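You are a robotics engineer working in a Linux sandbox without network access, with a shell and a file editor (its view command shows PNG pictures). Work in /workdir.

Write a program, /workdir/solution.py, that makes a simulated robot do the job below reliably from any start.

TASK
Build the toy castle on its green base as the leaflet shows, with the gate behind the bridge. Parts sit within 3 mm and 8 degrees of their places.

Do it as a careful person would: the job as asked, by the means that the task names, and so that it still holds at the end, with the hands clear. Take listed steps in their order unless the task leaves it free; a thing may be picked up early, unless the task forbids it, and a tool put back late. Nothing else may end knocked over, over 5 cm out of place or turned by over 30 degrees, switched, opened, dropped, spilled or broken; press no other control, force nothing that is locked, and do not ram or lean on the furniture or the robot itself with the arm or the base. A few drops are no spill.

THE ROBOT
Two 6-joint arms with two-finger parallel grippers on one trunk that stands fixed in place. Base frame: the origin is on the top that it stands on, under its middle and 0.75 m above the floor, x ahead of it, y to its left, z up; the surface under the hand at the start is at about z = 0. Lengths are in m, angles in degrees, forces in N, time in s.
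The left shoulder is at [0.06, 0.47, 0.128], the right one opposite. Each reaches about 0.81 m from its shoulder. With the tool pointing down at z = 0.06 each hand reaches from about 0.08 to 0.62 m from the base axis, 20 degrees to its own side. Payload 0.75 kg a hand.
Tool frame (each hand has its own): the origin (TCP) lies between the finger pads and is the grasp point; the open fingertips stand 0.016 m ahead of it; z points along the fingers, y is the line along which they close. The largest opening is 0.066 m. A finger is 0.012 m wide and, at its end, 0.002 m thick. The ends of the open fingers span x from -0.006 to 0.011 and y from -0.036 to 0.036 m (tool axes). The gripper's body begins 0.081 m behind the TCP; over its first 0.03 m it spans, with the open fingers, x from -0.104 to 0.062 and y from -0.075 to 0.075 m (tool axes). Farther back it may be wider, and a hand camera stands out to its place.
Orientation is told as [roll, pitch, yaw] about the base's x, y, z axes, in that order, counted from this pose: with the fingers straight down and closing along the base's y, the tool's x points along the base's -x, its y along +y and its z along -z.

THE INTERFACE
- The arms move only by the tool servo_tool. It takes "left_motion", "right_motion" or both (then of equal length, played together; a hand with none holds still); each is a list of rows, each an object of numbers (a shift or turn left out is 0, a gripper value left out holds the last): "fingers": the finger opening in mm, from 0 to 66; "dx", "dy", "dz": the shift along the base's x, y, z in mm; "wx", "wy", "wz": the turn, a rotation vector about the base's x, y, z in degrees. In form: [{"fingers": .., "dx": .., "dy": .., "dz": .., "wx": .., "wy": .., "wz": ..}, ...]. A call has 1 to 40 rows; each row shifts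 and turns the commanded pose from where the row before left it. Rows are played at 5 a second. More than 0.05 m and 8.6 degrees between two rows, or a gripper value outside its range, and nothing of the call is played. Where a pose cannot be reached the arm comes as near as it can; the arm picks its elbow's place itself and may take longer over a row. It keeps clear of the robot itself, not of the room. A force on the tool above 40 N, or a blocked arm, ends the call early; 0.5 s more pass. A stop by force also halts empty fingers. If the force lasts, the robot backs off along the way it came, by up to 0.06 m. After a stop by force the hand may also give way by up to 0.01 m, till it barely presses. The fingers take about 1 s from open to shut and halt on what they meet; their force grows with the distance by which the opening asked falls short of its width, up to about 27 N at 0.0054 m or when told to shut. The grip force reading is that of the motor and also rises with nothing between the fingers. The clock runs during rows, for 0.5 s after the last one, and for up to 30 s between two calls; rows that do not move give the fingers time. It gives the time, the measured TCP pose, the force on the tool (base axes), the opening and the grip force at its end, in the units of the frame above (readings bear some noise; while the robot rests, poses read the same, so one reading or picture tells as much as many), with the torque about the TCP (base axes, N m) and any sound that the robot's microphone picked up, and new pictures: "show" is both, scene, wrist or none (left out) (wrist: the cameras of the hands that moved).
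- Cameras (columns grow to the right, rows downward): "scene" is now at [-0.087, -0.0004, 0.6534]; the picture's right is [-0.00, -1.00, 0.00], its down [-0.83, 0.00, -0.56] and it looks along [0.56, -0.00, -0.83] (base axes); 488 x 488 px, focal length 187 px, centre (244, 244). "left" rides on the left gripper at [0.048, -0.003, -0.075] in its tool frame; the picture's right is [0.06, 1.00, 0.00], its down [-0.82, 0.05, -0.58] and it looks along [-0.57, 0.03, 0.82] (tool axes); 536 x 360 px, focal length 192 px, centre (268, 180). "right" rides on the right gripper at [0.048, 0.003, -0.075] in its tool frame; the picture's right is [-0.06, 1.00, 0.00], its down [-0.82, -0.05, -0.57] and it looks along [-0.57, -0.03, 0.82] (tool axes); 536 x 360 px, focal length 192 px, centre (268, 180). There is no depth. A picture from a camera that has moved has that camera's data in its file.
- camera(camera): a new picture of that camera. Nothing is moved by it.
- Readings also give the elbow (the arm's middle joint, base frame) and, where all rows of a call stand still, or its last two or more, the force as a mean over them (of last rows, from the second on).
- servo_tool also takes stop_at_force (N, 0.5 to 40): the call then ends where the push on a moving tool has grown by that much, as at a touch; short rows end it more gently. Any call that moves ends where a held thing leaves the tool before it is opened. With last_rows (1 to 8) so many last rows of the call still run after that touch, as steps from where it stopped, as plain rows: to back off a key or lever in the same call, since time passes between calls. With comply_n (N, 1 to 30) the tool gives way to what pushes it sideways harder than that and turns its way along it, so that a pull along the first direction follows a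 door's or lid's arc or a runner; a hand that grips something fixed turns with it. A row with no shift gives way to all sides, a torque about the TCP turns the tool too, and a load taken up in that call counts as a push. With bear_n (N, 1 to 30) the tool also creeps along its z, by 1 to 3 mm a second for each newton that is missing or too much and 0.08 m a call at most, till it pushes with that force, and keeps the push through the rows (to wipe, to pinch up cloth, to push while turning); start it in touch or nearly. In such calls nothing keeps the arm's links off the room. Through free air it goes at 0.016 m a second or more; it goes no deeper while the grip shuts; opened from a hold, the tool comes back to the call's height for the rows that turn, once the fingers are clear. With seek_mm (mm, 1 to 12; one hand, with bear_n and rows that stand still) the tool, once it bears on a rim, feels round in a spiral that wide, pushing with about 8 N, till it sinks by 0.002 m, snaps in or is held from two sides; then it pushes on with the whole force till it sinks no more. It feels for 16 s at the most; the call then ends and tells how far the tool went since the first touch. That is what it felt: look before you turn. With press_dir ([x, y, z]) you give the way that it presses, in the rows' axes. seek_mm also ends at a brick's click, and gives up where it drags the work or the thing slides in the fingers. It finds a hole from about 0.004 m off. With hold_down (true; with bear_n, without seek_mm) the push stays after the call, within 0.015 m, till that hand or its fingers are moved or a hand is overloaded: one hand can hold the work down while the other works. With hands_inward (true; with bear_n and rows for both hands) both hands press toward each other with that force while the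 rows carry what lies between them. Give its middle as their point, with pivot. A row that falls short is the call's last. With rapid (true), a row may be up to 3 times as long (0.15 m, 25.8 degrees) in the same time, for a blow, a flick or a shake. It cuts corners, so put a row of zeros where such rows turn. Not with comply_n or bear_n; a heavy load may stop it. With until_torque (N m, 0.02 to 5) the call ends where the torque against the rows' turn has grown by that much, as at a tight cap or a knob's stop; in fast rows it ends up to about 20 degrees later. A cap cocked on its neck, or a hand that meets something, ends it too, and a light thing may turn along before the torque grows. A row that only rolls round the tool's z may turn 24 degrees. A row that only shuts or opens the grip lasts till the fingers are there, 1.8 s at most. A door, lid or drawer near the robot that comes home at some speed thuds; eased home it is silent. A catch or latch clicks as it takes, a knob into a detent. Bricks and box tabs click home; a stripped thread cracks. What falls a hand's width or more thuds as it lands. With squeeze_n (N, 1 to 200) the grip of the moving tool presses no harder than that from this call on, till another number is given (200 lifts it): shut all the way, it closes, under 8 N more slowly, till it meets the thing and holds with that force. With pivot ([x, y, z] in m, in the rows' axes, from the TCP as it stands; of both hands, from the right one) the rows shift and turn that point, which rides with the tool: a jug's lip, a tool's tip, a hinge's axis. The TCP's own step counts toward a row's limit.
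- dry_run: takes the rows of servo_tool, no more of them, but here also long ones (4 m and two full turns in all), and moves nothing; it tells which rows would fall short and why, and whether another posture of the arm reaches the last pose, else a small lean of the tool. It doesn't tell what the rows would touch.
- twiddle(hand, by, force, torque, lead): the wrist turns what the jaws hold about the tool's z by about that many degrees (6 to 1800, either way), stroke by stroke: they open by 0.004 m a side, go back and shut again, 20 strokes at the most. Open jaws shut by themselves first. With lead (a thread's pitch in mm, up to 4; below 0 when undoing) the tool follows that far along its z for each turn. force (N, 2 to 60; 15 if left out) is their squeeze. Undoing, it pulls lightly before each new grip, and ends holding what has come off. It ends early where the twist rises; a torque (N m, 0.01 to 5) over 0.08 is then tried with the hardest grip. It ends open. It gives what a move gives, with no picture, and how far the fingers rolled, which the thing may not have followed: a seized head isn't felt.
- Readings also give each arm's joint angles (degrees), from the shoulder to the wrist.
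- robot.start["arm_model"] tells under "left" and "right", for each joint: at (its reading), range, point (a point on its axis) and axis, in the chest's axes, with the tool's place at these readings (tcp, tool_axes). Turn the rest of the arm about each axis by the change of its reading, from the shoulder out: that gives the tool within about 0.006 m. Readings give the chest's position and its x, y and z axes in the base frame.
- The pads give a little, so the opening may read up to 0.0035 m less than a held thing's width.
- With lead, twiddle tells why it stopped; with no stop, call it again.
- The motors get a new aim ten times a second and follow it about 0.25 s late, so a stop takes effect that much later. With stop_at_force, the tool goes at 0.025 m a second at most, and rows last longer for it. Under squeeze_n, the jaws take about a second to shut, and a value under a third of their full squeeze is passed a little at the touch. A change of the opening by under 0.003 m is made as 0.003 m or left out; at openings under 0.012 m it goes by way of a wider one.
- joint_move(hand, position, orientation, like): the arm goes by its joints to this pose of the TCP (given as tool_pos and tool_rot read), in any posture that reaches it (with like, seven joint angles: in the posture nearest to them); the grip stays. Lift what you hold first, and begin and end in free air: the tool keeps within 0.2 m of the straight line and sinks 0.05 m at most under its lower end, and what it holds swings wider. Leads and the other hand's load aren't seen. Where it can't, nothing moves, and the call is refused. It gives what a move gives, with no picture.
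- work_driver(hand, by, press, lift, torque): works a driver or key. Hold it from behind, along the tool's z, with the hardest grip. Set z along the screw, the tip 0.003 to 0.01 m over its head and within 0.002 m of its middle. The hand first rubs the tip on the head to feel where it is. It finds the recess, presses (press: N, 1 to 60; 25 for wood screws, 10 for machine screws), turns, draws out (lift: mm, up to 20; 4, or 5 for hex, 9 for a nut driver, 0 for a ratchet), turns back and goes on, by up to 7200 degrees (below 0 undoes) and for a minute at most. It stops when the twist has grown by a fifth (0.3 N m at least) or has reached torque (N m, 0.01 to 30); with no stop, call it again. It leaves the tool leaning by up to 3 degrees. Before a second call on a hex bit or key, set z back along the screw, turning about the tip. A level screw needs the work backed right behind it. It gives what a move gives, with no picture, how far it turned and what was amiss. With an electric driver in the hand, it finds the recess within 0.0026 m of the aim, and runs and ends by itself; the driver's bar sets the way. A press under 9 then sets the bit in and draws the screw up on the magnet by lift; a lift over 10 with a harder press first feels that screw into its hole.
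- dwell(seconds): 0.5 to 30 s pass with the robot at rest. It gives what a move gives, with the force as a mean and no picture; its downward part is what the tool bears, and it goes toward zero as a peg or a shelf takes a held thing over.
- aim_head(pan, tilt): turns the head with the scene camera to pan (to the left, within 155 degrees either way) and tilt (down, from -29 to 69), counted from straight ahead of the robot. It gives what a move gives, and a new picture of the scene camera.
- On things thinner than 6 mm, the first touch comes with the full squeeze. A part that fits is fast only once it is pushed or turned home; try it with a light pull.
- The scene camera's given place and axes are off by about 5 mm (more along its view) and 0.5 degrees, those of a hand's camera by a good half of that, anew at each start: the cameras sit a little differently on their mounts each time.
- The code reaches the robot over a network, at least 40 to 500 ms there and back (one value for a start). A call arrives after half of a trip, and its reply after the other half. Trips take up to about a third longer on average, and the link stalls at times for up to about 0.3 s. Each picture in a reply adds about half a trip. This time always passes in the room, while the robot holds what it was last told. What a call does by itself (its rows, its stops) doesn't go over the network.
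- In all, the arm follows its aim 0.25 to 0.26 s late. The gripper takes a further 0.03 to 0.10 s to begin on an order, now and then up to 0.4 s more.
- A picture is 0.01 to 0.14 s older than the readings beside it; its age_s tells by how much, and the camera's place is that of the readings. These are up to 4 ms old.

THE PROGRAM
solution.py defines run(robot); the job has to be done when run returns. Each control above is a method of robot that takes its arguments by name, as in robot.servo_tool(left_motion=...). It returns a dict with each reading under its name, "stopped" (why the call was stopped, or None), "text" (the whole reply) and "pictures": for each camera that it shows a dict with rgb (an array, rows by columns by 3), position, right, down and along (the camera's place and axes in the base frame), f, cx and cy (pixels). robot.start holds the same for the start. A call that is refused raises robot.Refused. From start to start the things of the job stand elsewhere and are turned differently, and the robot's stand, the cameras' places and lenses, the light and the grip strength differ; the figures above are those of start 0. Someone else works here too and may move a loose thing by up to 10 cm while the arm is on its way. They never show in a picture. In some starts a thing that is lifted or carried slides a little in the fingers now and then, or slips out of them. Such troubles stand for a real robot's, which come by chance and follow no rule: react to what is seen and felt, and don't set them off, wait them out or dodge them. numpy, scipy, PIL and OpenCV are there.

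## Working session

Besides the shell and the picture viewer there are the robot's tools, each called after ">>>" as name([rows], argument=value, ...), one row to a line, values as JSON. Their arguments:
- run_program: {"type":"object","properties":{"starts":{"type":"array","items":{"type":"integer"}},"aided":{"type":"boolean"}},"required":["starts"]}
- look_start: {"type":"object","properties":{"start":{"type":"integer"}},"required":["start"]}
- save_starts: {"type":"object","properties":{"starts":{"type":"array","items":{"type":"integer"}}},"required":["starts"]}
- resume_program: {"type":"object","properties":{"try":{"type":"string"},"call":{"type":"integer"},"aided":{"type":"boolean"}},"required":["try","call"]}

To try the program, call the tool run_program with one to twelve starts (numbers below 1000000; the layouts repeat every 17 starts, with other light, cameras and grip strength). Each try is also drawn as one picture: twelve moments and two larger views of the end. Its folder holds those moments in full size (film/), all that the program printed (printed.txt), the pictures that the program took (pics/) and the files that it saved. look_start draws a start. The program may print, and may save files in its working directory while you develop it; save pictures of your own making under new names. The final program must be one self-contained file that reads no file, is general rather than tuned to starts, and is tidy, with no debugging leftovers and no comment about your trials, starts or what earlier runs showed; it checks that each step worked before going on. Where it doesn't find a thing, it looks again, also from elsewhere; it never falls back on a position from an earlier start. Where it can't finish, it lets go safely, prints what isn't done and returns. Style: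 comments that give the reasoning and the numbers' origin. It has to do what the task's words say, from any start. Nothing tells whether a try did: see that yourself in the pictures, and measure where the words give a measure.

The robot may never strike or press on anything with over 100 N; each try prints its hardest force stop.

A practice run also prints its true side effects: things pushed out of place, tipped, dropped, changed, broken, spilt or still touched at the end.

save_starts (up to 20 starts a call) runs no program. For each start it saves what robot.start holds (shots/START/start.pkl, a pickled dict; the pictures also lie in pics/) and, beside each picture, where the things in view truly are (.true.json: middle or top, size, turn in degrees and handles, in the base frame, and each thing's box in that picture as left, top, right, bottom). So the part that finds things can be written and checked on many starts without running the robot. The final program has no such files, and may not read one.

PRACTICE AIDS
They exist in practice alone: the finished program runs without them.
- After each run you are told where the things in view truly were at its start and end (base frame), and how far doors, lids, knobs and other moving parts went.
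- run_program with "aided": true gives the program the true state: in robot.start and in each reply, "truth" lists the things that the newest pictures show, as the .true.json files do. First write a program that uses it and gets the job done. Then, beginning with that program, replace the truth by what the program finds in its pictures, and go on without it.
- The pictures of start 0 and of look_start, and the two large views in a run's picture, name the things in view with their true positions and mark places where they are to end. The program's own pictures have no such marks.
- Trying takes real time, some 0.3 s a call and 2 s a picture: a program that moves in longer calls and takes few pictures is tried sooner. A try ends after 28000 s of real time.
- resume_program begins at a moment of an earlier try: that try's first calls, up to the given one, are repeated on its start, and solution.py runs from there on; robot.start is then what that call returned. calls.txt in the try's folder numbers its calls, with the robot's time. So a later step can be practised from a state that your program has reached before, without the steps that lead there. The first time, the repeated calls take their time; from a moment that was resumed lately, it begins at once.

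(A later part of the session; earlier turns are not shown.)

```bash
cd /workdir; cat src/e_arm.py src/f_scene.py
```

```text
from d_search import *  #DEV


# ---------------------------------------------------------------------------------------------
# An arm: its kinematics, what its readings get wrong, and how it trails its command.
# ---------------------------------------------------------------------------------------------

class Trouble(Exception):
    """A step has not worked. The job goes on from what is then seen."""


# The links are those of robot.start["arm_model"]: waist, shoulder, elbow and a three-axis wrist.
# The ranges stop short of the joints' own, of the straight elbow and of the straight wrist.
AXES = np.eye(3)[[2, 1, 1, 2, 1, 2]]
LENGTHS = (0.0, 305.94, 300.0, 0.0, 0.0, 200.0)
RANGES = np.array([(-135, 135), (-88, 79), (14, 161), (-170, 170), (12, 123), (-171, 171)])
DOWN = np.diag([-1.0, 1.0, -1.0])
WIDEST = 66.0

# The true hand differs from the read one by four sets of six numbers, which are learnt from the
# pictures: the arm's mounting, its joints' zeros, the tool's seat, and a rest that changes from
# posture to posture. These are their sizes, as found by fitting them to many views of the base.
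FLAWS = np.array([8, 8, 3, 0.5, 0.5, 1, 0.1, 0.5, 0.5, 3, 2, 3,
                  0.6, 0.6, 0.8, 0.3, 0.3, 0.1, 0.6, 0.6, 0.6, 0.1, 0.1, 0.1])

# Without load, a joint follows once its command leads by this many degrees (stepped to and fro).
PLAY = np.array([0.13, 0.3, 0.05, 0.13, 0.15, 0.1])


def camera_pose(picture):
    axes = Rotation.from_matrix(np.c_[picture["right"], picture["down"], picture["along"]])
    return pose(1000 * np.array(picture["position"]), axes.as_matrix())


def fingers_at(T, opening, shapes=FINGERS, parent=None):
    return [Body(T @ pose((0, side * opening / 2, 0)), shape, parent) for side, shape in shapes.items()]


class Arm(Body):
    """T is where the hand is believed to be truly; q are the joint angles as they are read."""

    def __init__(self, robot, side):
        super().__init__(np.eye(4), GRIPPER)
        self.robot, self.side, self.sign = robot, side, 1 if side == "left" else -1
        self.shoulder = np.array([60.0, 470.0 * self.sign, 128.0])
        self.flaws, self.doubt = np.zeros(24), np.diag(FLAWS ** 2)
        self.held = None
        self.command = self.reading(robot.start)
        self.q, self.drag = self.solve(self.command), np.zeros((2, 6))
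        self.note(robot.start)
        self.told_mount = inverse(self.command) @ camera_pose(robot.start["pictures"][side])
        self.mount = self.find_mount(robot.start["pictures"][side])

    def links(self, q):
        """Poses at the ends of the six links; the last is the tool's."""
        T, ends = pose(self.shoulder), []
        for angle, axis, length in zip(q, AXES, LENGTHS):
            R = turn(angle * axis)
            T = T @ pose(length * R[:, 2], R)
            ends.append(T)
        return ends

    def solve(self, T):
        """Joint angles for a read pose, elbow up. Beyond the reach the elbow comes out straight."""
        x, y, z = T[:3, 3] - LENGTHS[5] * T[:3, 2] - self.shoulder
        upper, lower = LENGTHS[1:3]
        waist = np.arctan2(y, x)
        elbow = np.arccos(min((x * x + y * y + z * z - upper ** 2 - lower ** 2) / (2 * upper * lower), 1))
        shoulder = np.arctan2(np.hypot(x, y), z) - np.arctan2(lower * np.sin(elbow), upper + lower * np.cos(elbow))
        M = (turn(0, 0, np.degrees(waist)) @ turn(0, np.degrees(shoulder + elbow), 0)).T @ T[:3, :3]
        return np.degrees([waist, shoulder, elbow, np.arctan2(M[1, 2], M[0, 2]),
                           np.arccos(np.clip(M[2, 2], -1, 1)), np.arctan2(M[2, 1], -M[2, 0])])

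    def truly(self, q):
        mount, zeros, tool, rest = self.flaws.reshape(4, 6)
        T = nudge(mount, self.shoulder) @ self.links(q + zeros)[-1] @ as_pose(tool)
        return nudge(rest, T[:3, 3]) @ T

    def joints_for(self, T):
        mount, zeros, tool, rest = self.flaws.reshape(4, 6)
        T = nudge(-rest, T[:3, 3]) @ T
        return self.solve(inverse(nudge(mount, self.shoulder)) @ T @ inverse(as_pose(tool))) - zeros

    @staticmethod
    def spare(q):
        """Degrees by which the joints are within their ranges."""
        return min((q - RANGES[:, 0]).min(), (RANGES[:, 1] - q).min())

    def leverage(self):
        """How the hand's pose changes with each of the flaws."""
        def turns(axes, points):
            return np.vstack([np.radians(np.cross(axes, self.T[:3, 3] - points)).T, axes.T])

        starts = [pose(self.shoulder), *self.links(self.q + self.flaws[6:12])[:-1]]
        axes = np.array([T[:3, :3] @ axis for T, axis in zip(starts, AXES)])
        return np.hstack([np.eye(6, 3), turns(np.eye(3), self.shoulder), turns(axes, np.array(starts)[:, :3, 3]),
                          block_diag(self.T[:3, :3], self.T[:3, :3]), np.eye(6)])

    def pose_doubt(self):
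        J = self.leverage()
        return J @ self.doubt @ J.T

    def learn(self, doubt):
        """A picture has moved T, and leaves this doubt in it: a Kalman step for the flaws."""
        before = self.pose_doubt()
        gain = self.doubt @ self.leverage().T @ np.linalg.inv(before)
        self.flaws = self.flaws + gain @ offset(self.truly(self.q), self.T)
        self.flaws[18:] += offset(self.truly(self.q), self.T)
        self.doubt = self.doubt - gain @ (before - doubt) @ gain.T + np.diag((0.03 * FLAWS) ** 2)

    def reading(self, reply):
        turned = Rotation.from_euler("xyz", reply[f"{self.side}_tool_rot"], degrees=True)
        return pose(1000 * np.array(reply[f"{self.side}_tool_pos"]), turned.as_matrix() @ DOWN)

    def note(self, reply):
        self.opening = 1000 * reply[f"{self.side}_grip_width"]
        self.squeeze = reply[f"{self.side}_gripper_force"]
        self.told_joints = reply[f"{self.side}_joint angles"]
        self.arrive(self.reading(reply))

    def arrive(self, read):
        """Take a new reading. The rest of the error is forgotten over some 40 degrees of travel."""
        q = self.solve(read)
        kept = np.r_[np.ones(18), np.full(6, np.exp(-norm(q - self.q) / 40))]
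        self.flaws = self.flaws * kept
        self.doubt = self.doubt * np.outer(kept, kept) + np.diag((1 - kept ** 2) * FLAWS ** 2)
        T = self.truly(q)
        if self.held:
            self.held.T = T @ inverse(self.T) @ self.held.T
        self.q, self.T = q, T

    def find_mount(self, picture):
        """The camera's true place on the hand, from where it sees the fingers. It starts from the
        drawing's place (the mean of the told ones), which is off by 2 to 3 mm along each axis."""
        along = unit(np.array([-0.5735, 0.0343 * self.sign, 0.8184]))
        down = unit(np.cross(along, [0.0597 * self.sign, 0.9982, 0]))
        view = View(picture, pose((47.5, -3 * self.sign, -75.6), np.c_[np.cross(down, along), down, along]))
        fingers = fingers_at(np.eye(4), self.opening, FINGER_EDGES)
        steps = grid(span(8, 1), span(8, 1), span(9, 1.5), [0], [0], [0])
        view.T = inverse(likely_steps(view, fingers, (), steps, np.zeros(3))[0]) @ view.T
        fit = Fit([view], fingers, {view: (3, 3, 3, 0.25, 0.25, 0.25)})
        trace("mount", self.side, view.T[:3, 3], [round(fit.quality(f), 2) for f in fingers])  #DEV
        return view.T

    def view(self):
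        """A picture from the hand's camera. Its told place is a fresh reading of the tool's, too."""
        picture = self.robot.camera(camera=self.side)["pictures"][self.side]
        self.arrive(camera_pose(picture) @ inverse(self.told_mount))
        view = View(picture, self.T @ self.mount, self)
        view.hidden |= view.cover(fingers_at(self.T, self.opening), 3)
        view.hidden[-8:] = True  # the gripper's body may show there
        return view

    def parts(self, T, opening):
        """Gripper, fingers and forearm, with the tool at this pose."""
        forearm = self.links(self.joints_for(T) + self.flaws[6:12])[2]
        return [Body(T, GRIPPER), *fingers_at(T, opening), Body(forearm, FOREARM)]

    def foot(self):
        return Body(nudge(self.flaws[:6], self.shoulder) @ pose(self.shoulder * [1, 1, 0]), PEDESTAL)

    def own_gap(self, T, opening):
        """The hand's clearance to its foot as the robot reckons it, which is by the readings."""
        read, foot = self.links(self.joints_for(T))[-1], Body(pose(self.shoulder * [1, 1, 0]), PEDESTAL)
        return min(map(foot.gap, [Body(read, GRIPPER), *fingers_at(read, opening)]))

    def play(self, rows, **options):
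        """Play rows. A stop or a row that falls short leaves the command somewhere else."""
        for first in range(0, len(rows), 40):
            reply = self.robot.servo_tool(**{f"{self.side}_motion": rows[first:first + 40]}, **options)
            self.note(reply)
            if reply["stopped"]:
                self.command = self.reading(reply)
                raise Trouble(reply["stopped"])
            if "out of reach" in reply["text"]:
                self.anchor()
                raise Trouble(f"the {self.side} arm has fallen short")

    def can_play(self, rows):
        return "short" not in self.robot.dry_run(**{f"{self.side}_motion": rows})["text"]

    def can_reach(self, poses):
        """Whether the robot, which keeps clear of itself, would let the hand go through these poses."""
        aims = [*np.linspace(self.q, self.joints_for(poses[0]), 12), *map(self.joints_for, poses)]
        return self.can_play(self.rows_to(aims, split=False)[0])

    def rows_to(self, aims, split=True):
        """Rows that lead the command through these joint angles, split to keep within a row's limits."""
        rows, command = [], self.command
        for aim in aims:
            step = offset(command, self.links(aim)[-1])
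            count = int(max(norm(step[:3]) / 45, norm(step[3:]) / 8)) * split + 1
            rows += [dict(zip(("dx", "dy", "dz", "wx", "wy", "wz"), (step / count).tolist()))] * count
            command = self.links(aim)[-1]
        return rows, command

    def leads(self, q):
        """What a joint's command must be ahead of it to turn it back, to rest it and to turn it on.
        Shoulder and elbow sag under the links' weight, and their friction grows with that load
        (fitted to readings); `drag` is what this robot has been found to need beyond that."""
        upper, lower = np.sin(np.radians([q[1], q[1] + q[2]]))
        sag = -np.array([0, 0.93 * upper + 0.55 * lower, 0.72 * lower, 0, 0, 0])
        back, on = sag + np.outer([-1, 1], PLAY + 0.5 * np.abs(sag)) + self.drag
        return np.array([back, (back + on) / 2, on])

    def follow(self, path, free=True):
        """Move through these true poses, one to a row. Each joint's command leads it on its way and
        is centred at the end, so that the arm does not creep on. In free air, half of what a joint
        then lacks is added to its lead; the rest may be the aims' scatter of about 0.1 degrees."""
        aims, mark, ways = [], self.q, np.zeros(6, int)
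        for q in map(self.joints_for, path):
            if self.spare(q) < min(0, self.spare(self.q)) - 1.5:
                raise Trouble(f"the {self.side} arm cannot reach that far")
            moved = np.abs(q - mark) > 0.03
            ways, mark = np.where(moved, np.sign(q - mark).astype(int), ways), np.where(moved, q, mark)
            aims.append(q + self.leads(q)[ways + 1, range(6)])
        rows, command = self.rows_to([*aims, aims[-1], aims[-1], q + self.leads(q)[1]])
        if len(path) > 4 and not self.can_play(rows[:40]):
            raise Trouble(f"the {self.side} arm would meet the robot")
        self.command = command
        self.play(rows)
        if np.abs(q - self.q).max() > 8:
            raise Trouble(f"the {self.side} arm is not where it was sent")
        if free:
            self.drag = np.clip(self.drag + (0.3 + 0.2 * np.outer([-1, 1], ways)) * (q - self.q), -1.5, 1.5)

    def glide(self, goal, step=20.0, free=True):
        """Straight to the goal, at `step` mm a row."""
        way = offset(self.T, goal)
        count = int(max(norm(way[:3]), 4 * norm(way[3:])) / step) + 1
        self.follow([between(self.T, goal, (k + 1) / count) for k in range(count)], free)

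    def miss(self, goal, point=TIP):
        """How far a point that rides on the tool is from where it should be. Height matters less."""
        error = (carry(goal, point) - carry(self.T, point)) * [1, 1, 0.5]
        return np.hypot(norm(error), 0.7 * norm(offset(self.T, goal)[3:]))

    def settle(self, goal, tolerance, point=TIP):
        for _ in range(6):
            if self.miss(goal, point) < tolerance:
                break
            self.glide(goal, 10)
            trace("   settle", offset(self.T, goal), "drag", *self.drag, level=2)  #DEV

    def anchor(self):
        """Rows are steps from a command that is not told. A move by joints sets it outright."""
        command = self.links(self.q + self.leads(self.q)[1])[-1]
        angles = Rotation.from_matrix(command[:3, :3] @ DOWN).as_euler("xyz", degrees=True)
        with contextlib.suppress(self.robot.Refused):  # the leads then have more to learn
            self.note(self.robot.joint_move(hand=self.side, position=(command[:3, 3] / 1000).tolist(),
                                            orientation=angles.tolist(), like=list(self.told_joints)))
            self.command = command

    def set_fingers(self, opening, **options):
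        self.play([{"fingers": float(min(opening, WIDEST))}, {"dx": 0.0}, {"dx": 0.0}], **options)
from e_arm import *  #DEV


# ---------------------------------------------------------------------------------------------
# The scene: what stands where. Every picture corrects it, and the arm that took it.
# ---------------------------------------------------------------------------------------------

KIT = {"roof": 3, "tower": 3, "turret": 3, "gate": 1, "battlement": 2, "keep": 1, "bridge": 1, "flag": 1}
TABLE = cells((30, 580), (-522.5, 523))


def spread(doubt, T=np.eye(4)):
    """Covariance in base axes of six deviations along the axes of T."""
    R = block_diag(T[:3, :3], T[:3, :3])
    return R @ np.diag(np.square(doubt)) @ R.T


def is_standing(thing):
    return lean_of(thing.T) < 1 and abs(thing.T[2, 3]) < 1


def pin_down(view, mover, bodies, others, doubt, least=0.47):
    """Fit one pose that may be far off. Unless the present one leads to a good fit, start again from
    the likeliest of many others within its doubt. Returns the quality of the best; if that is under
    `least`, all stays as it was and the answer is 0."""
    start = {body: body.T for body in {mover, view, *bodies, *others} if mover in body.line()}

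    def restore(poses, motion=np.eye(4)):
        for body, T in poses.items():
            body.T = motion @ T

    def attempt(motion):
        restore(start, motion)
        fit = Fit([view], bodies, {mover: doubt}, others)
        seen, evidence = sum(map(fit.seen, bodies)), sum(map(fit.evidence, bodies))
        return evidence, 0.45 + evidence / max(seen, 1), {body: body.T for body in start}

    tries = [attempt(np.eye(4))]
    if tries[0][1] < 0.6:
        restore(start)
        steps = np.random.default_rng(0).multivariate_normal(np.zeros(6), 2 * doubt, 4000)
        motions = likely_steps(view, bodies, [*bodies, *others], steps, mover.middle())
        tries += [attempt(inverse(motion) if view in start else motion) for motion in motions]
    _, quality, poses = max(tries, key=lambda t: t[0])
    restore(poses if quality >= least else start)
    return quality * (quality >= least)


@functools.cache
def halo(kind):
    """Where a loose part may be once someone has moved it by up to 100 mm."""
    height = SHAPES[kind].corners[:, 2].max() - 6
    return Shape([cylinder((-100, 270), (height, 270))], spacing=20.0)


class Scene:
    def __init__(self, robot):
        self.robot = robot
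        self.arms = [Arm(robot, side) for side in ("left", "right")]
        self.base = self.leaflet = None
        self.parts, self.lost = [], []

    def missing(self):
        counts = {kind: count - sum(part.kind == kind for part in self.parts) for kind, count in KIT.items()}
        return {kind: count for kind, count in counts.items() if count}

    def forget(self, part):
        trace("  FORGET", part.kind, part.T[:3, 3])  #DEV
        self.parts.remove(part)
        self.lost.append(part)
        part.parent = None

    def standing(self):
        """All that is there, but for the arms and what they hold."""
        bodies = [Body(pose(), CAMERA_POST), *map(Arm.foot, self.arms), self.leaflet, self.base, *self.parts]
        return [body for body in bodies if body and body.parent not in self.arms]

    def obstacles(self, arm):
        """All that this arm must keep clear of."""
        other = self.arms[arm is self.arms[0]]
        return self.standing() + other.parts(other.T, other.opening)

    def halos(self):
        return [Body(pose(part.middle() * [1, 1, 0]), halo(part.kind)) for part in self.parts + self.lost if not part.parent]

    def doubt(self, thing):
        """How far a thing may be from where it was last seen, when nothing has touched it."""
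        if thing is self.base:
            return spread((1, 1, 0.02, 0.02, 0.02, 0.4))
        if thing.parent is self.base:
            return spread((0.4, 0.4, 0.05, 0.05, 0.05, 1))
        if thing.parent:  # flat pads leave it free to slide along them and to turn between them
            return spread((1, 0.4, 1, 0.5, 1.5, 3 if thing.kind == "flag" else 0.6), thing.parent.T)
        if is_standing(thing):
            return spread((1.5, 1.5, 0.02, 0.02, 0.02, 8 if thing.kind == "flag" else 2))
        return spread((1.5, 1.5, 1, 2, 2, 2))

    def look(self, arm, touched=None):
        """Take a picture with this hand and correct all that it shows. `touched` gives wider doubts
        for things that may have moved. Returns the view, and for each thing that shows well enough
        the quality of its fit."""
        view, touched = arm.view(), touched or {}
        others = self.obstacles(arm)
        near = [thing for thing in [self.base, *self.parts] if thing is not arm.held
                and norm(thing.middle() - view.T[:3, 3]) < 480 and view.share(thing) > 0]
        if arm.held:
            if pin_down(view, arm.held, [arm.held], (), 9 * self.doubt(arm.held)) < 0.6:
                pin_down(view, arm.held, [arm.held], (), spread((5, 1.5, 5, 7, 10, 5), arm.T), least=0.6)
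            others.append(arm.held)
        steady = [thing for thing in near if thing not in touched] or near
        if steady:
            pin_down(view, arm, steady, others, arm.pose_doubt() + spread((1.5, 1.5, 0.5, 0.1, 0.1, 0.3)))
        for thing in near:
            if thing in touched:
                pin_down(view, thing, [thing], others, touched[thing])
        things, qualities = near + [arm.held] * bool(arm.held), {}
        # What does not fit must not pull the rest along: go again without it.
        start = {body: body.T for body in (arm, view, self.base, *self.parts)}
        while things:
            fit = Fit([view], things, {arm: arm.pose_doubt(), **{t: self.doubt(t) for t in things}}, others, (4, 2.5, 2))
            qualities.update({thing: fit.quality(thing) for thing in things if fit.shows(thing)})
            fitting = [thing for thing in things if qualities.get(thing, 1) > 0.42]
            trace(" look", arm.side, "moved", offset(arm.truly(arm.q), arm.T), " ".join(f"{t.kind[:4]}{'*' * (t is arm.held)}:{fit.quality(t):.2f}/{fit.seen(t):.0f}{versus(t) if t is arm.held or t is self.base or t in touched else ''}" for t in things if fit.shows(t)))  #DEV
            if fitting == things:
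                arm.learn(fit.doubt(arm))
                break
            things = fitting
            for body, T in start.items():
                body.T = T
        for thing in near:
            if thing in self.parts and thing.kind in FACINGS and not thing.parent and is_standing(thing) and thing in things:
                if np.ptp(np.sort(thing.votes)[-2:]) < 120:
                    face(thing, view, others, self.doubt(thing))
            if qualities.get(thing, 1) < 0.5 and not thing.parent:
                qualities[thing] = self.recheck(thing, qualities[thing], view, others)
        return view, qualities

    def recheck(self, thing, before, view, others):
        """A loose thing is not seen well at its pose: look round that, and forget it if it is gone."""
        wide = (5, 5, 0.02, 0.02, 0.02, 3 if thing is self.base else 8) if is_standing(thing) else (3, 3, 3, 5, 5, 5)
        start = thing.T  #DEV
        quality = pin_down(view, thing, [thing], others, spread(wide), least=max(0.55, before + 0.15))
        trace("  recheck", thing.kind, start[:3, 3], f"{before:.2f} -> {quality:.2f} tint {tint_of(thing, view, others):.2f}", offset(start, thing.T))  #DEV
        if not quality and before < 0.33 and thing is not self.base:
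            self.forget(thing)
        return quality or before

    def find(self, arm, view, lying):
        """Look through a picture for the parts that are missing."""
        where, others, found = [cell for cell in TABLE if norm(cell - view.T[:3, 3]) < 450], self.obstacles(arm), []
        if lying:
            where += list(carry(self.base.T, cells((-82.5, 83), (-82.5, 83), PLATE)))
        for kind, count in self.missing().items():
            found += search(kind, count, view, where, upright(kind), others)
            if lying:
                found += search(kind, count, view, where, toppled(kind), others, LYING)
        for _, thing in sorted(found, key=lambda pair: -pair[0]):
            if thing.kind in self.missing() and not any(map(thing.overlaps, self.obstacles(arm))):
                trace("  found", thing.kind, thing.T[:3, 3], round(yaw_of(thing.T)), "lean", round(lean_of(thing.T)), round(_), versus(thing))  #DEV
                self.parts.append(thing)
        self.lost = [part for part in self.lost if part.kind in self.missing()]

    def head_views(self):
        """A picture from the head, and for as long as more are asked for, others with it turned."""
        for aim in (None, (15, 48), (-15, 64), (0, 56)):
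            reply = self.robot.aim_head(pan=aim[0], tilt=aim[1]) if aim else self.robot.camera(camera="scene")
            view = View(reply["pictures"]["scene"], camera_pose(reply["pictures"]["scene"]))
            view.hidden |= view.cover([body for arm in self.arms for body in arm.parts(arm.T, arm.opening)], 0)
            yield view

    def find_base(self):
        """Find the base, and the leaflet that the arms must keep clear of."""
        for view in self.head_views():
            found = search("base", 1, view, cells((140, 530), (-192.5, 193)), upright("base"), ())
            self.base = found[0][1] if found else self.base
            found = search("leaflet", 1, view, cells((415, 640), (-220, 220)), upright("leaflet"), [self.base] * bool(self.base))
            self.leaflet = found[0][1] if found else self.leaflet
            if self.base and self.leaflet:
                break
        if not self.base:
            raise Trouble("the base is not to be seen")
        trace("base", self.base.T[:3, 3], yaw_of(self.base.T), "leaflet", self.leaflet and self.leaflet.T[:3, 3])  #DEV

    def follow_base(self):
        """Find the base again with all that is built on it, which someone may have moved."""
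        castle = [thing for thing in [self.base, *self.parts] if self.base in thing.line()]
        for view, reach in zip(self.head_views(), (40, 60, 60, 80)):
            for doubt in (3, 3, 0.02, 0.02, 0.02, 1), (reach, reach, 0.02, 0.02, 0.02, 8):
                if pin_down(view, self.base, castle, (), spread(doubt), least=0.55):
                    trace("base", self.base.T[:3, 3], yaw_of(self.base.T), versus(self.base))  #DEV
                    return
        raise Trouble("the base is not to be seen")
```

```bash
cd /workdir; cat src/g_plan.py
```

```text
from f_scene import *  #DEV


# ---------------------------------------------------------------------------------------------
# Planning: which hand takes which part how, and by which way it goes.
# ---------------------------------------------------------------------------------------------

Move = collections.namedtuple("Move", "cost arm part grip goal")

Y = np.eye(3)[1]
FLATS = [polar(1, angle) for angle in (30, 90, 150)]
ASKEW = [turn(angle, 0, 0) @ Y for angle in (-16, 16)]
ROUGH = 5

# Where the fingertips bear, the directions in which they may close, the width there and a cost.
# They bear near the middle of the weight and low enough for a cap to fit between the fingers.
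# Rough holds only serve to set a part down elsewhere, when it is hemmed in or has fallen over.
WALL_HOLDS = [((0, 0, 43), ASKEW, 11.8, ROUGH), *(((x, 0, 30), [Y], 11.8, ROUGH) for x in (-30, 30)),
              *(((x, 0, 29), [UP], 58, ROUGH) for x in (-30.4, 30.4))]
HOLDS = {
    "tower": [((0, 0, 40), [Y], 52.1, 0), ((0, 0, 64.5), FLATS, 44.75, ROUGH)],
    "gate": [((0, 0, 41), [Y], 11.8, 0), *WALL_HOLDS],
    "battlement": [((0, 0, 36), [Y], 11.8, 0), *WALL_HOLDS],
    "keep": [((0, 0, 84), FLATS, 34.2, 0)],
    "bridge": [((0, 0, 9.5), [Y], 43.6, 0)],
    "turret": [((0, 0, 16), FLATS, 52.2, 0)],
    "flag": [((0, 0, 11), [polar(1, angle) for angle in (70, 90, 110)], 14.5, 0)],
    "roof": [((0, 0, 30), FLATS, 50.3, 0), ((0, 0, 42), FLATS, 42.2, 0), ((0, 0, 54), FLATS, 34.2, 1)],
}
WIDER = 16.0                 # the fingers open by this much more than the part is wide
MARGIN = 16.0                # clearance on the way, where the arm trails its command by some mm
NEIGHBOURHOOD = 180.0        # a part this near to another may be in the way of the hand that takes that
JOINT_STEPS = np.array([3.5, 3.0, 4.0, 7.0, 6.0, 7.5])  # degrees a row: about 0.17 m/s at full stretch


class Grip:
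    """T is the tool's pose in the part's frame; `back` takes the fingertips well clear of the part."""

    def __init__(self, shape, T, width, cost=0):
        self.T, self.width, self.cost = T, width, cost
        self.opening = min(width + WIDER, WIDEST)
        self.back = max(55, TIP[2] + 20 - carry(inverse(T), shape.corners)[:, 2].min())


def grip_of(arm):
    """The grip in which this hand has its part by now."""
    return Grip(arm.held.shape, inverse(arm.held.T) @ arm.T, arm.opening)


@functools.cache
def grips(kind):
    """Each hold, with the hand turned about the closing direction and either way round."""
    part, found = Body(np.eye(4), SHAPES[kind]), []
    for point, directions, width, cost in HOLDS[kind]:
        for closing, flip, pitch in itertools.product(directions, (1, -1), np.arange(-180, 180, 7.5)):
            across = unit(np.cross(flip * closing, -UP if abs(closing[2]) < 0.5 else Y))
            R = np.c_[across, flip * closing, np.cross(across, flip * closing)] @ turn(0, pitch, 0)
            T = pose(point - R @ TIP, R)
            if part.gap(Body(T, GRIPPER)) > 6 and min(map(part.gap, fingers_at(T, width))) > (-4 if directions is ASKEW else -1):
                found.append(Grip(part.shape, T, width, cost))
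    return found


def backed(T, distance):
    return T @ pose((0, 0, -distance))


def clearance(bodies, obstacles):
    return min(min([body.lowest(), *map(body.gap, obstacles)]) for body in bodies)


class Stand:
    """A pose at which a part is taken or left, and what each arm and grip costs there. The hand
    comes and goes backward along its fingers, and upward by `rise` with the part."""

    def __init__(self, scene, part, T, rise=30.0, without=()):
        self.part, self.T, self.rise = part, T, rise
        self.obstacles = [body for body in scene.standing() if body is not part and body not in without]
        self.strain, self.crowding = functools.cache(self.strain), functools.cache(self.crowding)

    def strain(self, arm, grip):
        tool = self.T @ grip.T
        if tool[2, 2] > -0.45:
            return np.inf
        # Leaning away from its camera, the hand sees the part's side and what is under it.
        pitch, roll = np.degrees(np.arcsin(-tool[2, :2]))
        cost = ((pitch - (8 if self.part.kind in ("gate", "battlement") else 20)) / 25) ** 2 + abs(roll) / 30
        for T in (tool, shifted(tool, self.rise * UP), backed(tool, grip.back)):
            q = arm.joints_for(T)
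            if arm.spare(q) < 3:
                return np.inf
            cost += 2 * np.exp(-arm.spare(q) / 10) + (q[3] / 120) ** 2
        return cost

    def crowding(self, arm, grip):
        tool = self.T @ grip.T
        least = arm.own_gap(tool, grip.opening)
        for T in (tool, *(backed(tool, share * grip.back) for share in (0.5, 1)),
                  *(shifted(tool, share * self.rise * UP) for share in (0.5, 1))):
            bodies = arm.parts(T, grip.opening)
            # Only the fingertips may come as near as 3 mm to the table.
            least = min(least, clearance(bodies, self.obstacles), bodies[0].lowest() - 4)
            if least < 3:
                return np.inf
        return 4 * max(0, 1 - least / 14) ** 2


class Planner:
    def __init__(self, scene):
        self.scene = scene
        self.tried = collections.Counter()  # a grip that has failed on a part costs more next time

    def move(self, start, ends, rough=False):
        """The best way from one stand to any of some others in one go. Clearances take long to
        check, so that is left out for moves that cannot be the best any more."""
        part, options = start.part, []
        for arm, grip in itertools.product(self.scene.arms, grips(part.kind)):
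            if (rough or grip.cost < ROUGH) and start.strain(arm, grip) < np.inf:
                cost = grip.cost + 2 * self.tried[part, arm, grip] + start.strain(arm, grip)
                options += [(cost + end.strain(arm, grip), arm, grip, end) for end in ends]
        best = Move(np.inf, None, part, None, None)
        for cost, arm, grip, end in sorted(options, key=lambda option: option[0]):
            for stand in (start, end):
                cost += stand.crowding(arm, grip) if cost < best.cost else 0
            if cost < best.cost:
                best = Move(cost, arm, part, grip, end.T)
        return best

    def free_stands(self, part, postures, shun=None):
        """Poses on the table with room for the part and a hand, spot by spot, the nearest first."""
        others = [body for body in self.scene.standing() if body is not part]
        spots = grid(np.arange(110, 471, 20), span(440, 20), [0])
        if shun:
            spots = spots[np.linalg.norm(spots - shun.middle(), axis=1) > NEIGHBOURHOOD]
        room = np.full(len(spots), 70.0)
        for body, height in itertools.product(others, (5, 45)):
            room = np.minimum(room, body.shape.distance(carry(inverse(body.T), spots + height * UP)))
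        merits = np.where(room > 40, 4 * room - np.linalg.norm(spots - part.middle(), axis=1), -np.inf)
        for spot in spots[peaks(spots, merits, 50, 60)]:
            poses = [pose(spot, yaw=yaw) @ posture for posture in postures
                     for yaw in range(0, REPEAT[part.kind] if lean_of(posture) < 1 else 360, 20)]
            yield [Stand(self.scene, part, T) for T in poses if min(map(Body(T, part.shape).gap, others)) > 20]

    def detour(self, start, ends=(), shun=None):
        """Where no one move will do: set the part down so that one will, or nearer to upright."""
        part, needed = start.part, turns_needed(start.part.kind, start.T)
        postures = [np.eye(4)] if needed < 2 else [T for T in rests(part.kind) if turns_needed(part.kind, T) < 2]
        best, finds, least = Move(np.inf, None, part, None, None), 0, self.hardship(start)
        for stands in self.free_stands(part, postures, shun) if least < np.inf else ():
            for stand in stands:
                move = self.move(start, [stand], rough=True)
                if move.cost < best.cost and ends and not needed:
                    move = move._replace(cost=move.cost + self.move(stand, ends).cost)
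                best = min(best, move, key=lambda move: move.cost)
            finds += best.cost < np.inf
            if best.cost < least + 2 + finds:  # the longer the search, the less choosy
                break
        return best

    def hardship(self, stand):
        """What the easiest way to take a part costs."""
        move = self.move(stand, [stand], rough=True)
        return move.cost - (stand.strain(move.arm, move.grip) + stand.crowding(move.arm, move.grip) if move.arm else 0)

    def make_room(self, start):
        """For a part that its neighbours hem in: a move that takes the worst of them away."""
        scene, part, hardship = self.scene, start.part, self.hardship(start)

        def gain(others):
            return min(hardship, 30) - min(self.hardship(Stand(scene, part, part.T, without=others)), 30)

        distances = {other: norm(other.middle() - part.middle()) for other in scene.parts if not other.parent}
        near = [other for other, distance in distances.items() if 0 < distance < NEIGHBOURHOOD]
        if hardship > ROUGH + 3 and gain(near) > 3:
            for other in sorted(near, key=lambda other: distances[other] / 100 - gain([other])):
                move = self.detour(Stand(scene, other, other.T), shun=part)
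                if move.cost < np.inf:
                    return move
        return None

    def resting_place(self, arm):
        """A pose on the table at which this hand can leave what it holds, upright if it can be."""
        grip = grip_of(arm)
        for postures in ([np.eye(4)], rests(arm.held.kind)):
            for stands in self.free_stands(arm.held, postures):
                for stand in sorted(stands, key=lambda stand: stand.strain(arm, grip)):
                    if stand.strain(arm, grip) < 8 and stand.crowding(arm, grip) < 2.5:
                        return stand.T
        raise Trouble(f"there is no room to set the {arm.held.kind} down")


def turns_needed(kind, T):
    """How often a part must be set down before it stands: a grip must suit both ways of lying."""
    def suit(T):
        return {grip for grip in grips(kind) if (T @ grip.T)[2, 2] < -0.45
                and clearance([Body(T @ grip.T, GRIPPER), *fingers_at(T @ grip.T, WIDEST)], ()) > 3}

    return 0 if lean_of(T) < 20 else 1 if suit(T) & suit(np.eye(4)) else 2


def raised(arm, T, height):
    """This pose lifted to a height, and drawn toward the shoulder as far as the reach demands."""
    T = shifted(T, max(0, height - T[2, 3]) * UP)
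    inward = unit((arm.shoulder - T[:3, 3]) * [1, 1, 0])
    options = [shifted(T, pull * inward) for pull in range(0, 150, 15)]
    return next((option for option in options if arm.spare(arm.joints_for(option)) > 3), None)


def gaps_at(arm, T, obstacles):
    """Clearances of the arm and its load, with the tool at T: to the table and to each obstacle."""
    bodies = arm.parts(T, arm.opening)
    if arm.held:
        bodies.append(Body(T @ inverse(arm.T) @ arm.held.T, arm.held.shape))
    return np.array([min(body.lowest() for body in bodies), *(min(map(other.gap, bodies)) for other in obstacles)])


def in_the_open(arm, T, obstacles):
    """The lowest pose straight over this one that is well clear of everything, or else the clearest."""
    best = (-np.inf, T)
    for option in (shifted(T, rise * UP) for rise in range(0, 161, 10)):
        if arm.spare(arm.joints_for(option)) < 2 or best[0] >= MARGIN:
            break
        gap = gaps_at(arm, option, obstacles).min()
        best = (gap, option) if gap > best[0] + 1 else best
    return best[1]


def route(arm, goal, obstacles):
    """A way to the goal by straight lines in the joints, no higher than need be. Near its ends,
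    where the hand is close to things on purpose, it only has to draw away from them."""
    def sweep(corners):
        qs, path = [arm.q, *map(arm.joints_for, corners)], []
        for a, b in zip(qs, qs[1:]):
            count = int(np.ceil((np.abs(b - a) / JOINT_STEPS).max()))
            path += [arm.truly(a + (b - a) * (k + 1) / count) for k in range(count)]
        return path or [goal]

    def is_clear(T):
        needs = [end_gaps + 0.15 * norm(T[:2, 3] - end[:2, 3]) - 3 for end, end_gaps in ends]
        return (gaps_at(arm, T, obstacles) >= np.minimum(MARGIN, np.minimum(*needs))).all()

    ends, rng = [(T, gaps_at(arm, T, obstacles)) for T in (arm.T, goal)], np.random.default_rng(0)
    ways = [[]] + [[raised(arm, T, height) for T in (arm.T, goal)] for height in min(arm.T[2, 3], goal[2, 3]) + np.arange(25, 300, 25)]
    for _ in range(40):
        height, middle = rng.uniform(120, 330), arm.truly((arm.q + arm.joints_for(goal)) / 2)
        ways.append([raised(arm, T, height) for T in (arm.T, shifted(middle, rng.normal(0, 80, 3) * [1, 1, 0]), goal)])
    for corners in ways:
        if all(corner is not None for corner in corners):
            path = sweep([*corners, goal])
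            if all(is_clear(path[k]) for k in rng.permutation(len(path))):
                return path
    raise Trouble(f"the {arm.side} arm finds no clear way")
```

```bash
cd /workdir; cat src/h_job.py src/z_dev.py
```

```text
from g_plan import *  #DEV


# ---------------------------------------------------------------------------------------------
# The job.
# ---------------------------------------------------------------------------------------------

class Place:
    """Where a part belongs, in the base's frame, and the heights over that at which it has to find
    a peg or a slot. `on` are the places that hold it."""

    def __init__(self, kind, T, entries, on=()):
        self.kind, self.T, self.entries, self.on = kind, T, entries, on
        self.part = None


def leaflet_steps():
    """The leaflet's steps 2 to 9. Within a step, what is farthest from the hand goes in first."""
    def storey(kind, height, entry, under):
        return {a: Place(kind, pose(polar(STUD_CIRCLE, a, height), yaw=a + 180), [entry], under and [under[a]])
                for a in (0, 240, 120)}

    def wall(kind, a, b):
        return Place(kind, pose((towers[a].T[:3, 3] + towers[b].T[:3, 3]) / 2, yaw=(a + b) / 2 + 90),
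                     [TOWER_SHOULDER, 55.3], [towers[a], towers[b]])

    towers = storey("tower", PLATE, 12.1, ())
    turrets = storey("turret", PLATE + TOWER_SHOULDER, 8.2, towers)
    roofs = storey("roof", PLATE + TOWER_SHOULDER + TURRET_CAP, 24, turrets)
    keep = Place("keep", pose((0, 0, PLATE)), [14.2])
    return [*towers.values(), wall("gate", 120, 240), wall("battlement", 240, 0), wall("battlement", 0, 120), keep,
            Place("bridge", pose((np.mean(PINS), 0, PLATE)), [10]), *turrets.values(),
            Place("flag", pose((0, 0, PLATE + KEEP_CAP), yaw=-90), [12.1], [keep]), roofs[120], roofs[0], roofs[240]]


# Views of the table for the left hand, mirrored for the right: x, y, heading and pitch. They are
# high enough to pass over any part, and turn the wrist enough to tell its joints' zeros apart.
VIEWPOINTS = [(300, 110, -60, 10), (220, 120, 5, 0), (400, 230, -10, 0), (260, 290, 40, -10),
              (140, 220, -20, -10), (330, 400, -100, -5), (290, 250, -140, 5)]
SQUEEZE = 20.0  # N: many times a part's weight, and far from harming it
TRIES, PATIENCE, STEPS = 10, 6, 80


def hand_pose(arm, x, y, z, heading=0, pitch=0):
    return pose((x, arm.sign * y, z), turn(0, 0, arm.sign * heading) @ turn(0, -pitch, 0) @ DOWN)


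class Job:
    def __init__(self, robot):
        self.scene, self.places = Scene(robot), leaflet_steps()
        self.planner = Planner(self.scene)
        self.arms = self.scene.arms
        self.chance = np.random.default_rng(0)
        self.mishaps = (Trouble, robot.Refused)

    # Getting about

    def make_way(self, arm):
        self.park(self.arms[arm is self.arms[0]])

    def travel(self, arm, goal):
        self.make_way(arm)
        self.cross(arm, goal)

    def cross(self, arm, goal):
        """Rise into the open and go over to the goal, or to where it is open above the goal."""
        obstacles = self.scene.obstacles(arm) + self.scene.halos()
        start = in_the_open(arm, arm.T, obstacles)
        if start[2, 3] > arm.T[2, 3]:
            arm.glide(start, 12)
        arm.follow(route(arm, in_the_open(arm, goal, obstacles), obstacles))

    def park(self, arm):
        home = hand_pose(arm, 250, 420, 270)
        if norm(offset(arm.T, home)) > 40:
            self.cross(arm, home)
            arm.anchor()

    # Looking

    def viewpoints(self):
        return [(arm, hand_pose(arm, x, y, 235, heading, pitch)) for arm in self.arms for x, y, heading, pitch in VIEWPOINTS]

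    def viewpoints_round(self, point):
        """Up to four poses from which a hand's camera sees this point between the fingers."""
        found = []
        for arm in sorted(self.arms, key=lambda arm: norm(arm.shoulder - point)):
            for swing in (0, 60, -60):
                heading = yaw_of((point - arm.shoulder)[:, None]) + swing
                R = turn(0, 0, heading) @ turn(0, -15, 0) @ DOWN
                T = pose(point + polar(-125, heading, max(120, 200 - point[2])), R)
                if arm.spare(arm.joints_for(T)) > 4:
                    found.append((arm, T))
        return found[:4]

    def tour(self, viewpoints, touched=None):
        """Look from each of these poses that can be reached."""
        for arm, T in viewpoints:
            try:
                self.travel(arm, T)
            except Trouble as trouble:
                print(f"A viewpoint is left out: {trouble}.")
            else:
                if arm.opening < WIDEST - 4:
                    arm.set_fingers(WIDEST)
                yield arm, *self.scene.look(arm, touched)

    def survey(self):
        """Both hands go over their halves of the table. That also teaches them their flaws."""
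        self.scene.find_base()
        for arm, view, _ in self.tour(self.viewpoints()):
            self.scene.find(arm, view, lying=False)

    def hunt(self):
        """Look for what is missing: round where it last was, then all over from other poses."""
        scene = self.scene
        near = [viewpoint for part in scene.lost for viewpoint in self.viewpoints_round(part.middle() * [1, 1, 0])]
        far = [(arm, nudge(self.chance.normal(0, (20, 20, 5, 0, 0, 12)), T[:3, 3]) @ T) for arm, T in self.viewpoints()]
        if scene.lost:
            far.sort(key=lambda viewpoint: norm(viewpoint[1][:2, 3] - scene.lost[0].T[:2, 3]))
        for arm, view, _ in self.tour(near + far):
            scene.find(arm, view, lying=True)
            if not scene.missing():
                return
        raise Trouble(f"not to be found: {', '.join(scene.missing())}")

    # Places

    def sits_well(self, place):
        """Whether the part is within the task's 3 mm and 8 degrees, less the doubt in the pictures."""
        goal = self.scene.base.T @ place.T
        errors = [offset(goal @ twin, place.part.T) for twin in twins(place.kind)]
        trace("  sits", place.kind, min(errors, key=lambda error: norm(error[3:])), versus(place.part), versus(self.scene.base))  #DEV
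        return norm(errors[0][:3]) < 2.7 and min(norm(error[3:]) for error in errors) < 6.5

    def confirm(self, place, arm):
        """See that a part sits in its place, from here or else from other sides. If it does not, it
        is a loose part again."""
        scene, part = self.scene, place.part
        touched = {part: spread((1.5, 1.5, 0.05, 0.05, 0.05, 3))}
        looks = itertools.chain([(arm, *scene.look(arm, touched))], self.tour(self.viewpoints_round(part.middle()), touched))
        for arm, view, qualities in looks:
            if qualities.get(part, 0) > 0.55 and self.sits_well(place):
                return
        place.part = part.parent = None
        if not pin_down(view, part, [part], scene.obstacles(arm), spread((3, 3, 5, 5, 5, 5)), least=0.6):
            scene.forget(part)
        raise Trouble(f"a {part.kind} is not in its place")

    def inspect(self):
        """Look at the castle from both sides, and more closely at what does not show well."""
        scene, best = self.scene, collections.Counter()
        viewpoints = self.viewpoints_round(carry(scene.base.T, 50 * UP))
        for arm, _, qualities in self.tour(dict(reversed(viewpoints)).items()):
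            best |= qualities
        for place in self.places:
            if place.part and not (best[place.part] > 0.55 and self.sits_well(place)):
                trace("  inspect", place.kind, best[place.part])  #DEV
                self.confirm(place, arm)

    def seat(self, place):
        """The pose to aim at. Pegs and slots have about 1 mm of play, so it follows the parts that
        hold it, as far as it must. Towers use theirs to make room for the walls."""
        T = self.scene.base.T @ place.T
        under = [holder.part.T if holder.part else self.seat(holder) for holder in place.on]
        if place.kind == "tower":
            return T @ pose((-0.8, 0, 0))
        if len(under) == 2:
            slots = [min((carry(tower, polar(29, a)) for a in (-30, 30)), key=lambda p: norm(p - T[:3, 3])) for tower in under]
            along = (slots[0] - slots[1]) * np.sign((slots[0] - slots[1]) @ T[:3, 0])
            return pose([*((slots[0] + slots[1]) / 2)[:2], T[2, 3]], yaw=np.degrees(np.arctan2(along[1], along[0])))
        if under:
            aside = (under[0][:3, 3] - T[:3, 3]) * [1, 1, 0]
            twist = offset(T, under[0])[5] / 2 if place.kind == "turret" else 0
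            return shifted(T, aside - unit(aside) * min(norm(aside), 0.5)) @ pose(yaw=twist)
        return T

    # Handling

    def take(self, move):
        """Come up to the part with a look at each stage, shut the fingers on it and lift it."""
        scene, arm, part, grip = self.scene, move.arm, move.part, move.grip
        expected = part.T
        self.travel(arm, backed(part.T @ grip.T, grip.back))
        arm.set_fingers(grip.opening)
        if arm.miss(backed(part.T @ grip.T, grip.back)) > 15:
            scene.look(arm)
        for distance in (grip.back, 0):
            others = [body for body in scene.standing() if body is not part]
            if scene.missing() or norm(offset(expected, part.T)) > 12 or clearance(arm.parts(part.T @ grip.T, arm.opening), others) < 1.5:
                raise Trouble(f"things are not where they were, near the {part.kind}")
            arm.glide(backed(part.T @ grip.T, distance), 15)
            view, qualities = scene.look(arm)
            if part in scene.parts and (qualities.get(part, 0) < 0.45 or tint_of(part, view, others) < 0.25):
                scene.forget(part)
            trace("  tint", tint_of(part, view, others))  #DEV
        if part not in scene.parts:
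            raise Trouble(f"the {part.kind} is not between the fingers")
        arm.settle(part.T @ grip.T, 1.2)
        trace(" grasp error", offset(arm.T, part.T @ grip.T), versus(part))  #DEV
        arm.set_fingers(0, squeeze_n=SQUEEZE)
        trace(" closed", arm.opening, grip.width, arm.squeeze)  #DEV
        if not -4.5 < arm.opening - grip.width < 2.5:
            arm.set_fingers(grip.opening)
            arm.glide(backed(arm.T, grip.back), 15)
            raise Trouble(f"the fingers have not shut on the {part.kind} as they should")
        # The pads have centred and squared it; along them it is where it was seen.
        off = offset(np.eye(4), inverse(arm.T) @ part.T @ grip.T) * [1, 0, 1, 0, 1, part.kind == "flag"]
        part.T, part.parent = arm.T @ as_pose(off) @ inverse(grip.T), arm
        arm.held = part
        arm.glide(shifted(arm.T, 30 * UP), 10)

    def put(self, arm, seat, entries):
        """Lower the held part to the pose that seat() gives, and let go of it there. The arm is soft:
        where the part lands on a rim, it stays behind its command and presses with only 2 to 4 N."""
        part, scene, hover = arm.held, self.scene, entries[0] + 4

        def above(height):
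            return shifted(seat(), height * UP + aside) @ inverse(part.T) @ arm.T

        def look():
            qualities = scene.look(arm, {scene.base: spread((1.5, 1.5, 0.02, 0.02, 0.02, 0.7))} if attempt else None)[1]
            if qualities.get(part, 0) < 0.42:
                raise Trouble(f"the {part.kind} is not in the fingers as it was")
            if entries[0] and qualities.get(scene.base, 1) < 0.42:
                raise Trouble("the base is not where it was")

        def reaches(height):
            arm.glide(above(height), 4, free=False)
            trace(" down to", height, "left", offset(arm.T, above(height)))  #DEV
            return arm.T[2, 3] - above(height)[2, 3] < slack

        def is_at(height):
            look()
            error = offset(shifted(seat(), height * UP), part.T)
            trace(" is at", height, error)  #DEV
            return error[2] < slack and norm(error[3:5]) < slack

        # A part that has found its peg or slot sinks by 8 mm or more; on the table nothing can catch.
        attempt, aside, slack = 0, np.zeros(3), 3.5 if entries[0] else 7
        self.travel(arm, above(hover + 15))
        look()
        for attempt in range(TRIES):
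            # The pictures may be off by a few tenths of a mm, so later tries scatter a little.
            aside = self.chance.normal(0, 0.08 * attempt, 3) * [1, 1, 0]
            others = [body for body in scene.standing() if body is not part]
            if min(clearance(arm.parts(above(height), arm.opening + WIDER - 2), others) for height in (0, hover / 2)) < 0.5:
                raise Trouble(f"the {part.kind} has slid too far in the fingers")
            arm.glide(above(hover), 10)
            for _ in range(3):
                look()
                trace(" hover error", offset(part.T, shifted(seat(), hover * UP)))  #DEV
                near = arm.miss(above(hover)) < 3
                arm.settle(above(hover), 0.9, carry(inverse(arm.T), part.T[:3, 3]))
                if near:
                    break
            trace(" entry error", offset(part.T, shifted(seat(), hover * UP)))  #DEV
            stages = [entry - 7 for entry in entries if entry > 20]
            if all(map(reaches, stages)) and (len(stages) < 2 or is_at(stages[-1])) and reaches(0) and is_at(0):
                break
            arm.glide(above(hover + 8), 10, free=False)
        else:
            raise Trouble(f"the {part.kind} does not go in")
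        # It drops the last bit and stands level.
        goal = seat()
        self.let_go(arm, pose([*part.T[:2, 3], goal[2, 3]], turn(0, 0, offset(goal, part.T)[5]) @ goal[:3, :3]))

    def let_go(self, arm, T):
        """Open the fingers, which leaves the part at this pose, and draw them back past it."""
        part, grip = arm.held, grip_of(arm)
        arm.set_fingers(grip.opening)
        part.T, part.parent, arm.held = T, None, None
        arm.glide(backed(arm.T, grip.back), 15)

    def set_down(self, arm, T):
        part = arm.held
        self.put(arm, lambda: T, [0])
        self.scene.look(arm, {part: 2 * self.scene.doubt(part)})

    def choose(self, place):
        """The next move toward filling this place, and whether it ends there. Like parts are
        shared out among the places that are left so that all of them come easiest."""
        scene, planner = self.scene, self.planner
        places = [other for other in self.places if other.kind == place.kind and not other.part]
        starts = [Stand(scene, part, part.T) for part in scene.parts if part.kind == place.kind and not part.parent]
        ends = [[Stand(scene, starts[0].part, self.seat(other) @ twin, other.entries[0] + 20)
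                 for twin in twins(place.kind)] for other in places]
        moves = [[planner.move(start, stands) for stands in ends] for start in starts]
        costs = [[min(move.cost, 15) if lean_of(start.T) < 20 else 15 for move in row] for start, row in zip(starts, moves)]
        shares = itertools.permutations(range(len(starts)))
        first = min(shares, key=lambda share: sum(costs[n][m] for m, n in enumerate(share[:len(places)])))[0]
        if costs[first][0] < 15:
            return moves[first][0], True
        return planner.make_room(starts[first]) or planner.detour(starts[first], ends[0]), False

    def is_allowed(self, move):
        """Ask the robot about both ends of a move before a part is touched."""
        self.make_way(move.arm)
        move.arm.set_fingers(move.grip.opening)
        return all(move.arm.can_reach([shifted(T, 30 * UP), shifted(T, -2 * UP), backed(T, move.grip.back)])
                   for T in (move.part.T @ move.grip.T, move.goal @ move.grip.T))

    def fill(self, place):
        """One move toward filling this place."""
        for _ in range(TRIES):
            move, direct = self.choose(place)
            if move.cost == np.inf or self.is_allowed(move):
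                break
            trace("  barred", move.arm.side, move.cost)  #DEV
            self.planner.tried[move.part, move.arm, move.grip] += 10
        if move.cost == np.inf:
            raise Trouble(f"no way is found to take a {place.kind}")
        arm, part = move.arm, move.part
        trace("MOVE", place.kind, arm.side, "direct" if direct else "detour", f"cost {move.cost:.1f}", "from", part.T[:3, 3], "to", move.goal[:3, 3], "pitch", np.degrees(np.arcsin(-(move.goal @ move.grip.T)[2, :2])), "grip cost", move.grip.cost)  #DEV
        twin = inverse(self.seat(place)) @ move.goal
        self.planner.tried[part, arm, move.grip] += 1
        self.take(move)
        if direct:
            self.put(arm, lambda: self.seat(place) @ twin, place.entries)
            part.parent, place.part = self.scene.base, part
            self.confirm(place, arm)
        else:
            self.set_down(arm, move.goal)

    # The whole

    def free_hands(self):
        """Set down what is held, or note that it has slipped out, and take both hands aside."""
        for arm in self.arms:
            arm.anchor()
            if arm.held:
                arm.set_fingers(0, squeeze_n=SQUEEZE)
                if arm.opening < 1:
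                    self.scene.forget(arm.held)
                    arm.held = None
                else:
                    self.set_down(arm, self.planner.resting_place(arm))
        for arm in sorted(self.arms, key=lambda arm: abs(arm.T[1, 3])):
            self.park(arm)

    def step(self, shaken):
        """Do the next thing that is to be done. Returns whether there was any."""
        scene = self.scene
        if shaken:
            self.free_hands()
            if scene.base:
                scene.follow_base()
            else:
                self.survey()
        if scene.missing():
            self.hunt()
        DEV["snapshot"](self)  #DEV
        if place := next((place for place in self.places if not place.part), None):
            self.fill(place)
        else:
            self.inspect()
            self.free_hands()
        return bool(place)

    def give_up(self):
        """Leave nothing in the hands. If there is no better way, a part goes down where it is."""
        with contextlib.suppress(*self.mishaps):
            self.free_hands()
        for arm in self.arms:
            if arm.held:
                drops = np.arange(0, arm.held.lowest(), 3)
                clear = [gaps_at(arm, shifted(arm.T, -drop * UP), self.scene.obstacles(arm)).min() > 2 for drop in drops]
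                with contextlib.suppress(*self.mishaps):
                    arm.glide(shifted(arm.T, -3 * (clear + [False]).index(False) * UP), 6, free=False)
                with contextlib.suppress(*self.mishaps):
                    self.let_go(arm, arm.held.T)
                    self.park(arm)
        print("Not done:", ", ".join(place.kind for place in self.places if not place.part) or "the last check")

    def build(self, shaken=True):
        troubles = collections.Counter()  # by the number of parts that are in place
        for _ in range(STEPS):
            try:
                if not self.step(shaken):
                    print("The castle is built.")
                    return
                shaken = False
            except self.mishaps as trouble:
                print(f"Trouble: {trouble}.")
                trace("TROUBLE", trouble)  #DEV
                shaken = True
                troubles[sum(bool(place.part) for place in self.places)] += 1
                if max(troubles.values()) > PATIENCE:
                    break
        self.give_up()


def run(robot):
    Job(robot).build()
from h_job import *  #DEV
import io, traceback

KIND = {'castle base': 'base', 'grey tower': 'tower', 'cream turret': 'turret', 'white keep': 'keep', 'red flag': 'flag', 'beige gate': 'gate', 'grey battlement': 'battlement', 'brown bridge': 'bridge', 'brown roof': 'roof'}


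def truth_pose(t):
    k = KIND[t['name']]; c = np.array(t['centre']) * 1000; y = t['yaw']
    off = {'tower': (3.5, 1.5, 0), 'flag': (9.5, 0, 0)}.get(k, (0, 0, 0)); p = c - turn(0, 0, y) @ off; p[2] = t['foot_top_z'][0] * 1000
    return k, pose(p, yaw=y + {'base': 90, 'tower': 30, 'turret': 90, 'keep': 90, 'bridge': 90}.get(k, 0))


class Logged:
    def __init__(self, robot):
        self.robot, self.start, self.Refused, self.log, self.first = robot, robot.start, robot.Refused, [], 0
        self.log.append(("start", {}, robot.start))

    def __getattr__(self, name):
        def call(**kw):
            try:
                reply = getattr(self.robot, name)(**kw)
            except self.Refused as e:
                self.log.append((name, kw, str(e))); DEV["call"] += 1
                raise
            slim = dict(reply)
            slim["pictures"] = {c: {k: v for k, v in p.items() if k != "rgb"} for c, p in (reply.get("pictures") or {}).items()}
            self.log.append((name, kw, slim)); DEV["call"] += 1
            DEV["time"] = reply.get("time_s", DEV["time"])
            if "truth" in reply and name == "camera":
                DEV["truth"] = [truth_pose(t) for t in reply["truth"] if t["name"] in KIND]
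            return reply
        return call

    def save(self):
        pickle.dump(self.log, open("log.pkl", "wb"))


def shared(robot):
    table = {"robot": robot, "Refused": robot.Refused, "GRIPPER": GRIPPER, "PEDESTAL": PEDESTAL, "POST": CAMERA_POST}
    table.update(SHAPES)
    table.update({f"grip {kind} {k}": grip for kind in HOLDS for k, grip in enumerate(grips(kind))})
    table.update({"class " + k: v for k, v in globals().items() if isinstance(v, type) and v.__module__ in (Job.__module__, Arm.__module__, Scene.__module__, Planner.__module__, Body.__module__)})
    return table


def snapshot(job):
    if os.environ.get("TRACE") is not None: return
    names = {id(v): k for k, v in shared(job.scene.robot).items()}
    class P(pickle.Pickler):
        def persistent_id(self, o): return names.get(id(o))
    os.makedirs("snaps", exist_ok=True)
    P(open(f"snaps/{DEV['call']:04d}.pkl", "wb")).dump(job)
    job.scene.robot.save()


def restore(path, robot):
    table = shared(robot)
    class U(pickle.Unpickler):
        def persistent_load(self, k): return table[k]
    DEV["call"] = int(os.path.basename(path)[:4])
    return U(open(path, "rb")).load()


DEV["snapshot"] = snapshot
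plain_run = run


def run(robot):
    robot = Logged(robot)
    try:
        if robot.start.get("time_s", 0) > 1 and os.path.exists("/workdir/resume.txt"):
            restore(open("/workdir/resume.txt").read().strip(), robot).build(False)
        else:
            plain_run(robot)
    except Exception:
        traceback.print_exc(); trace(traceback.format_exc())
    finally:
        robot.save()
        trace("END cpu", time.process_time())
```

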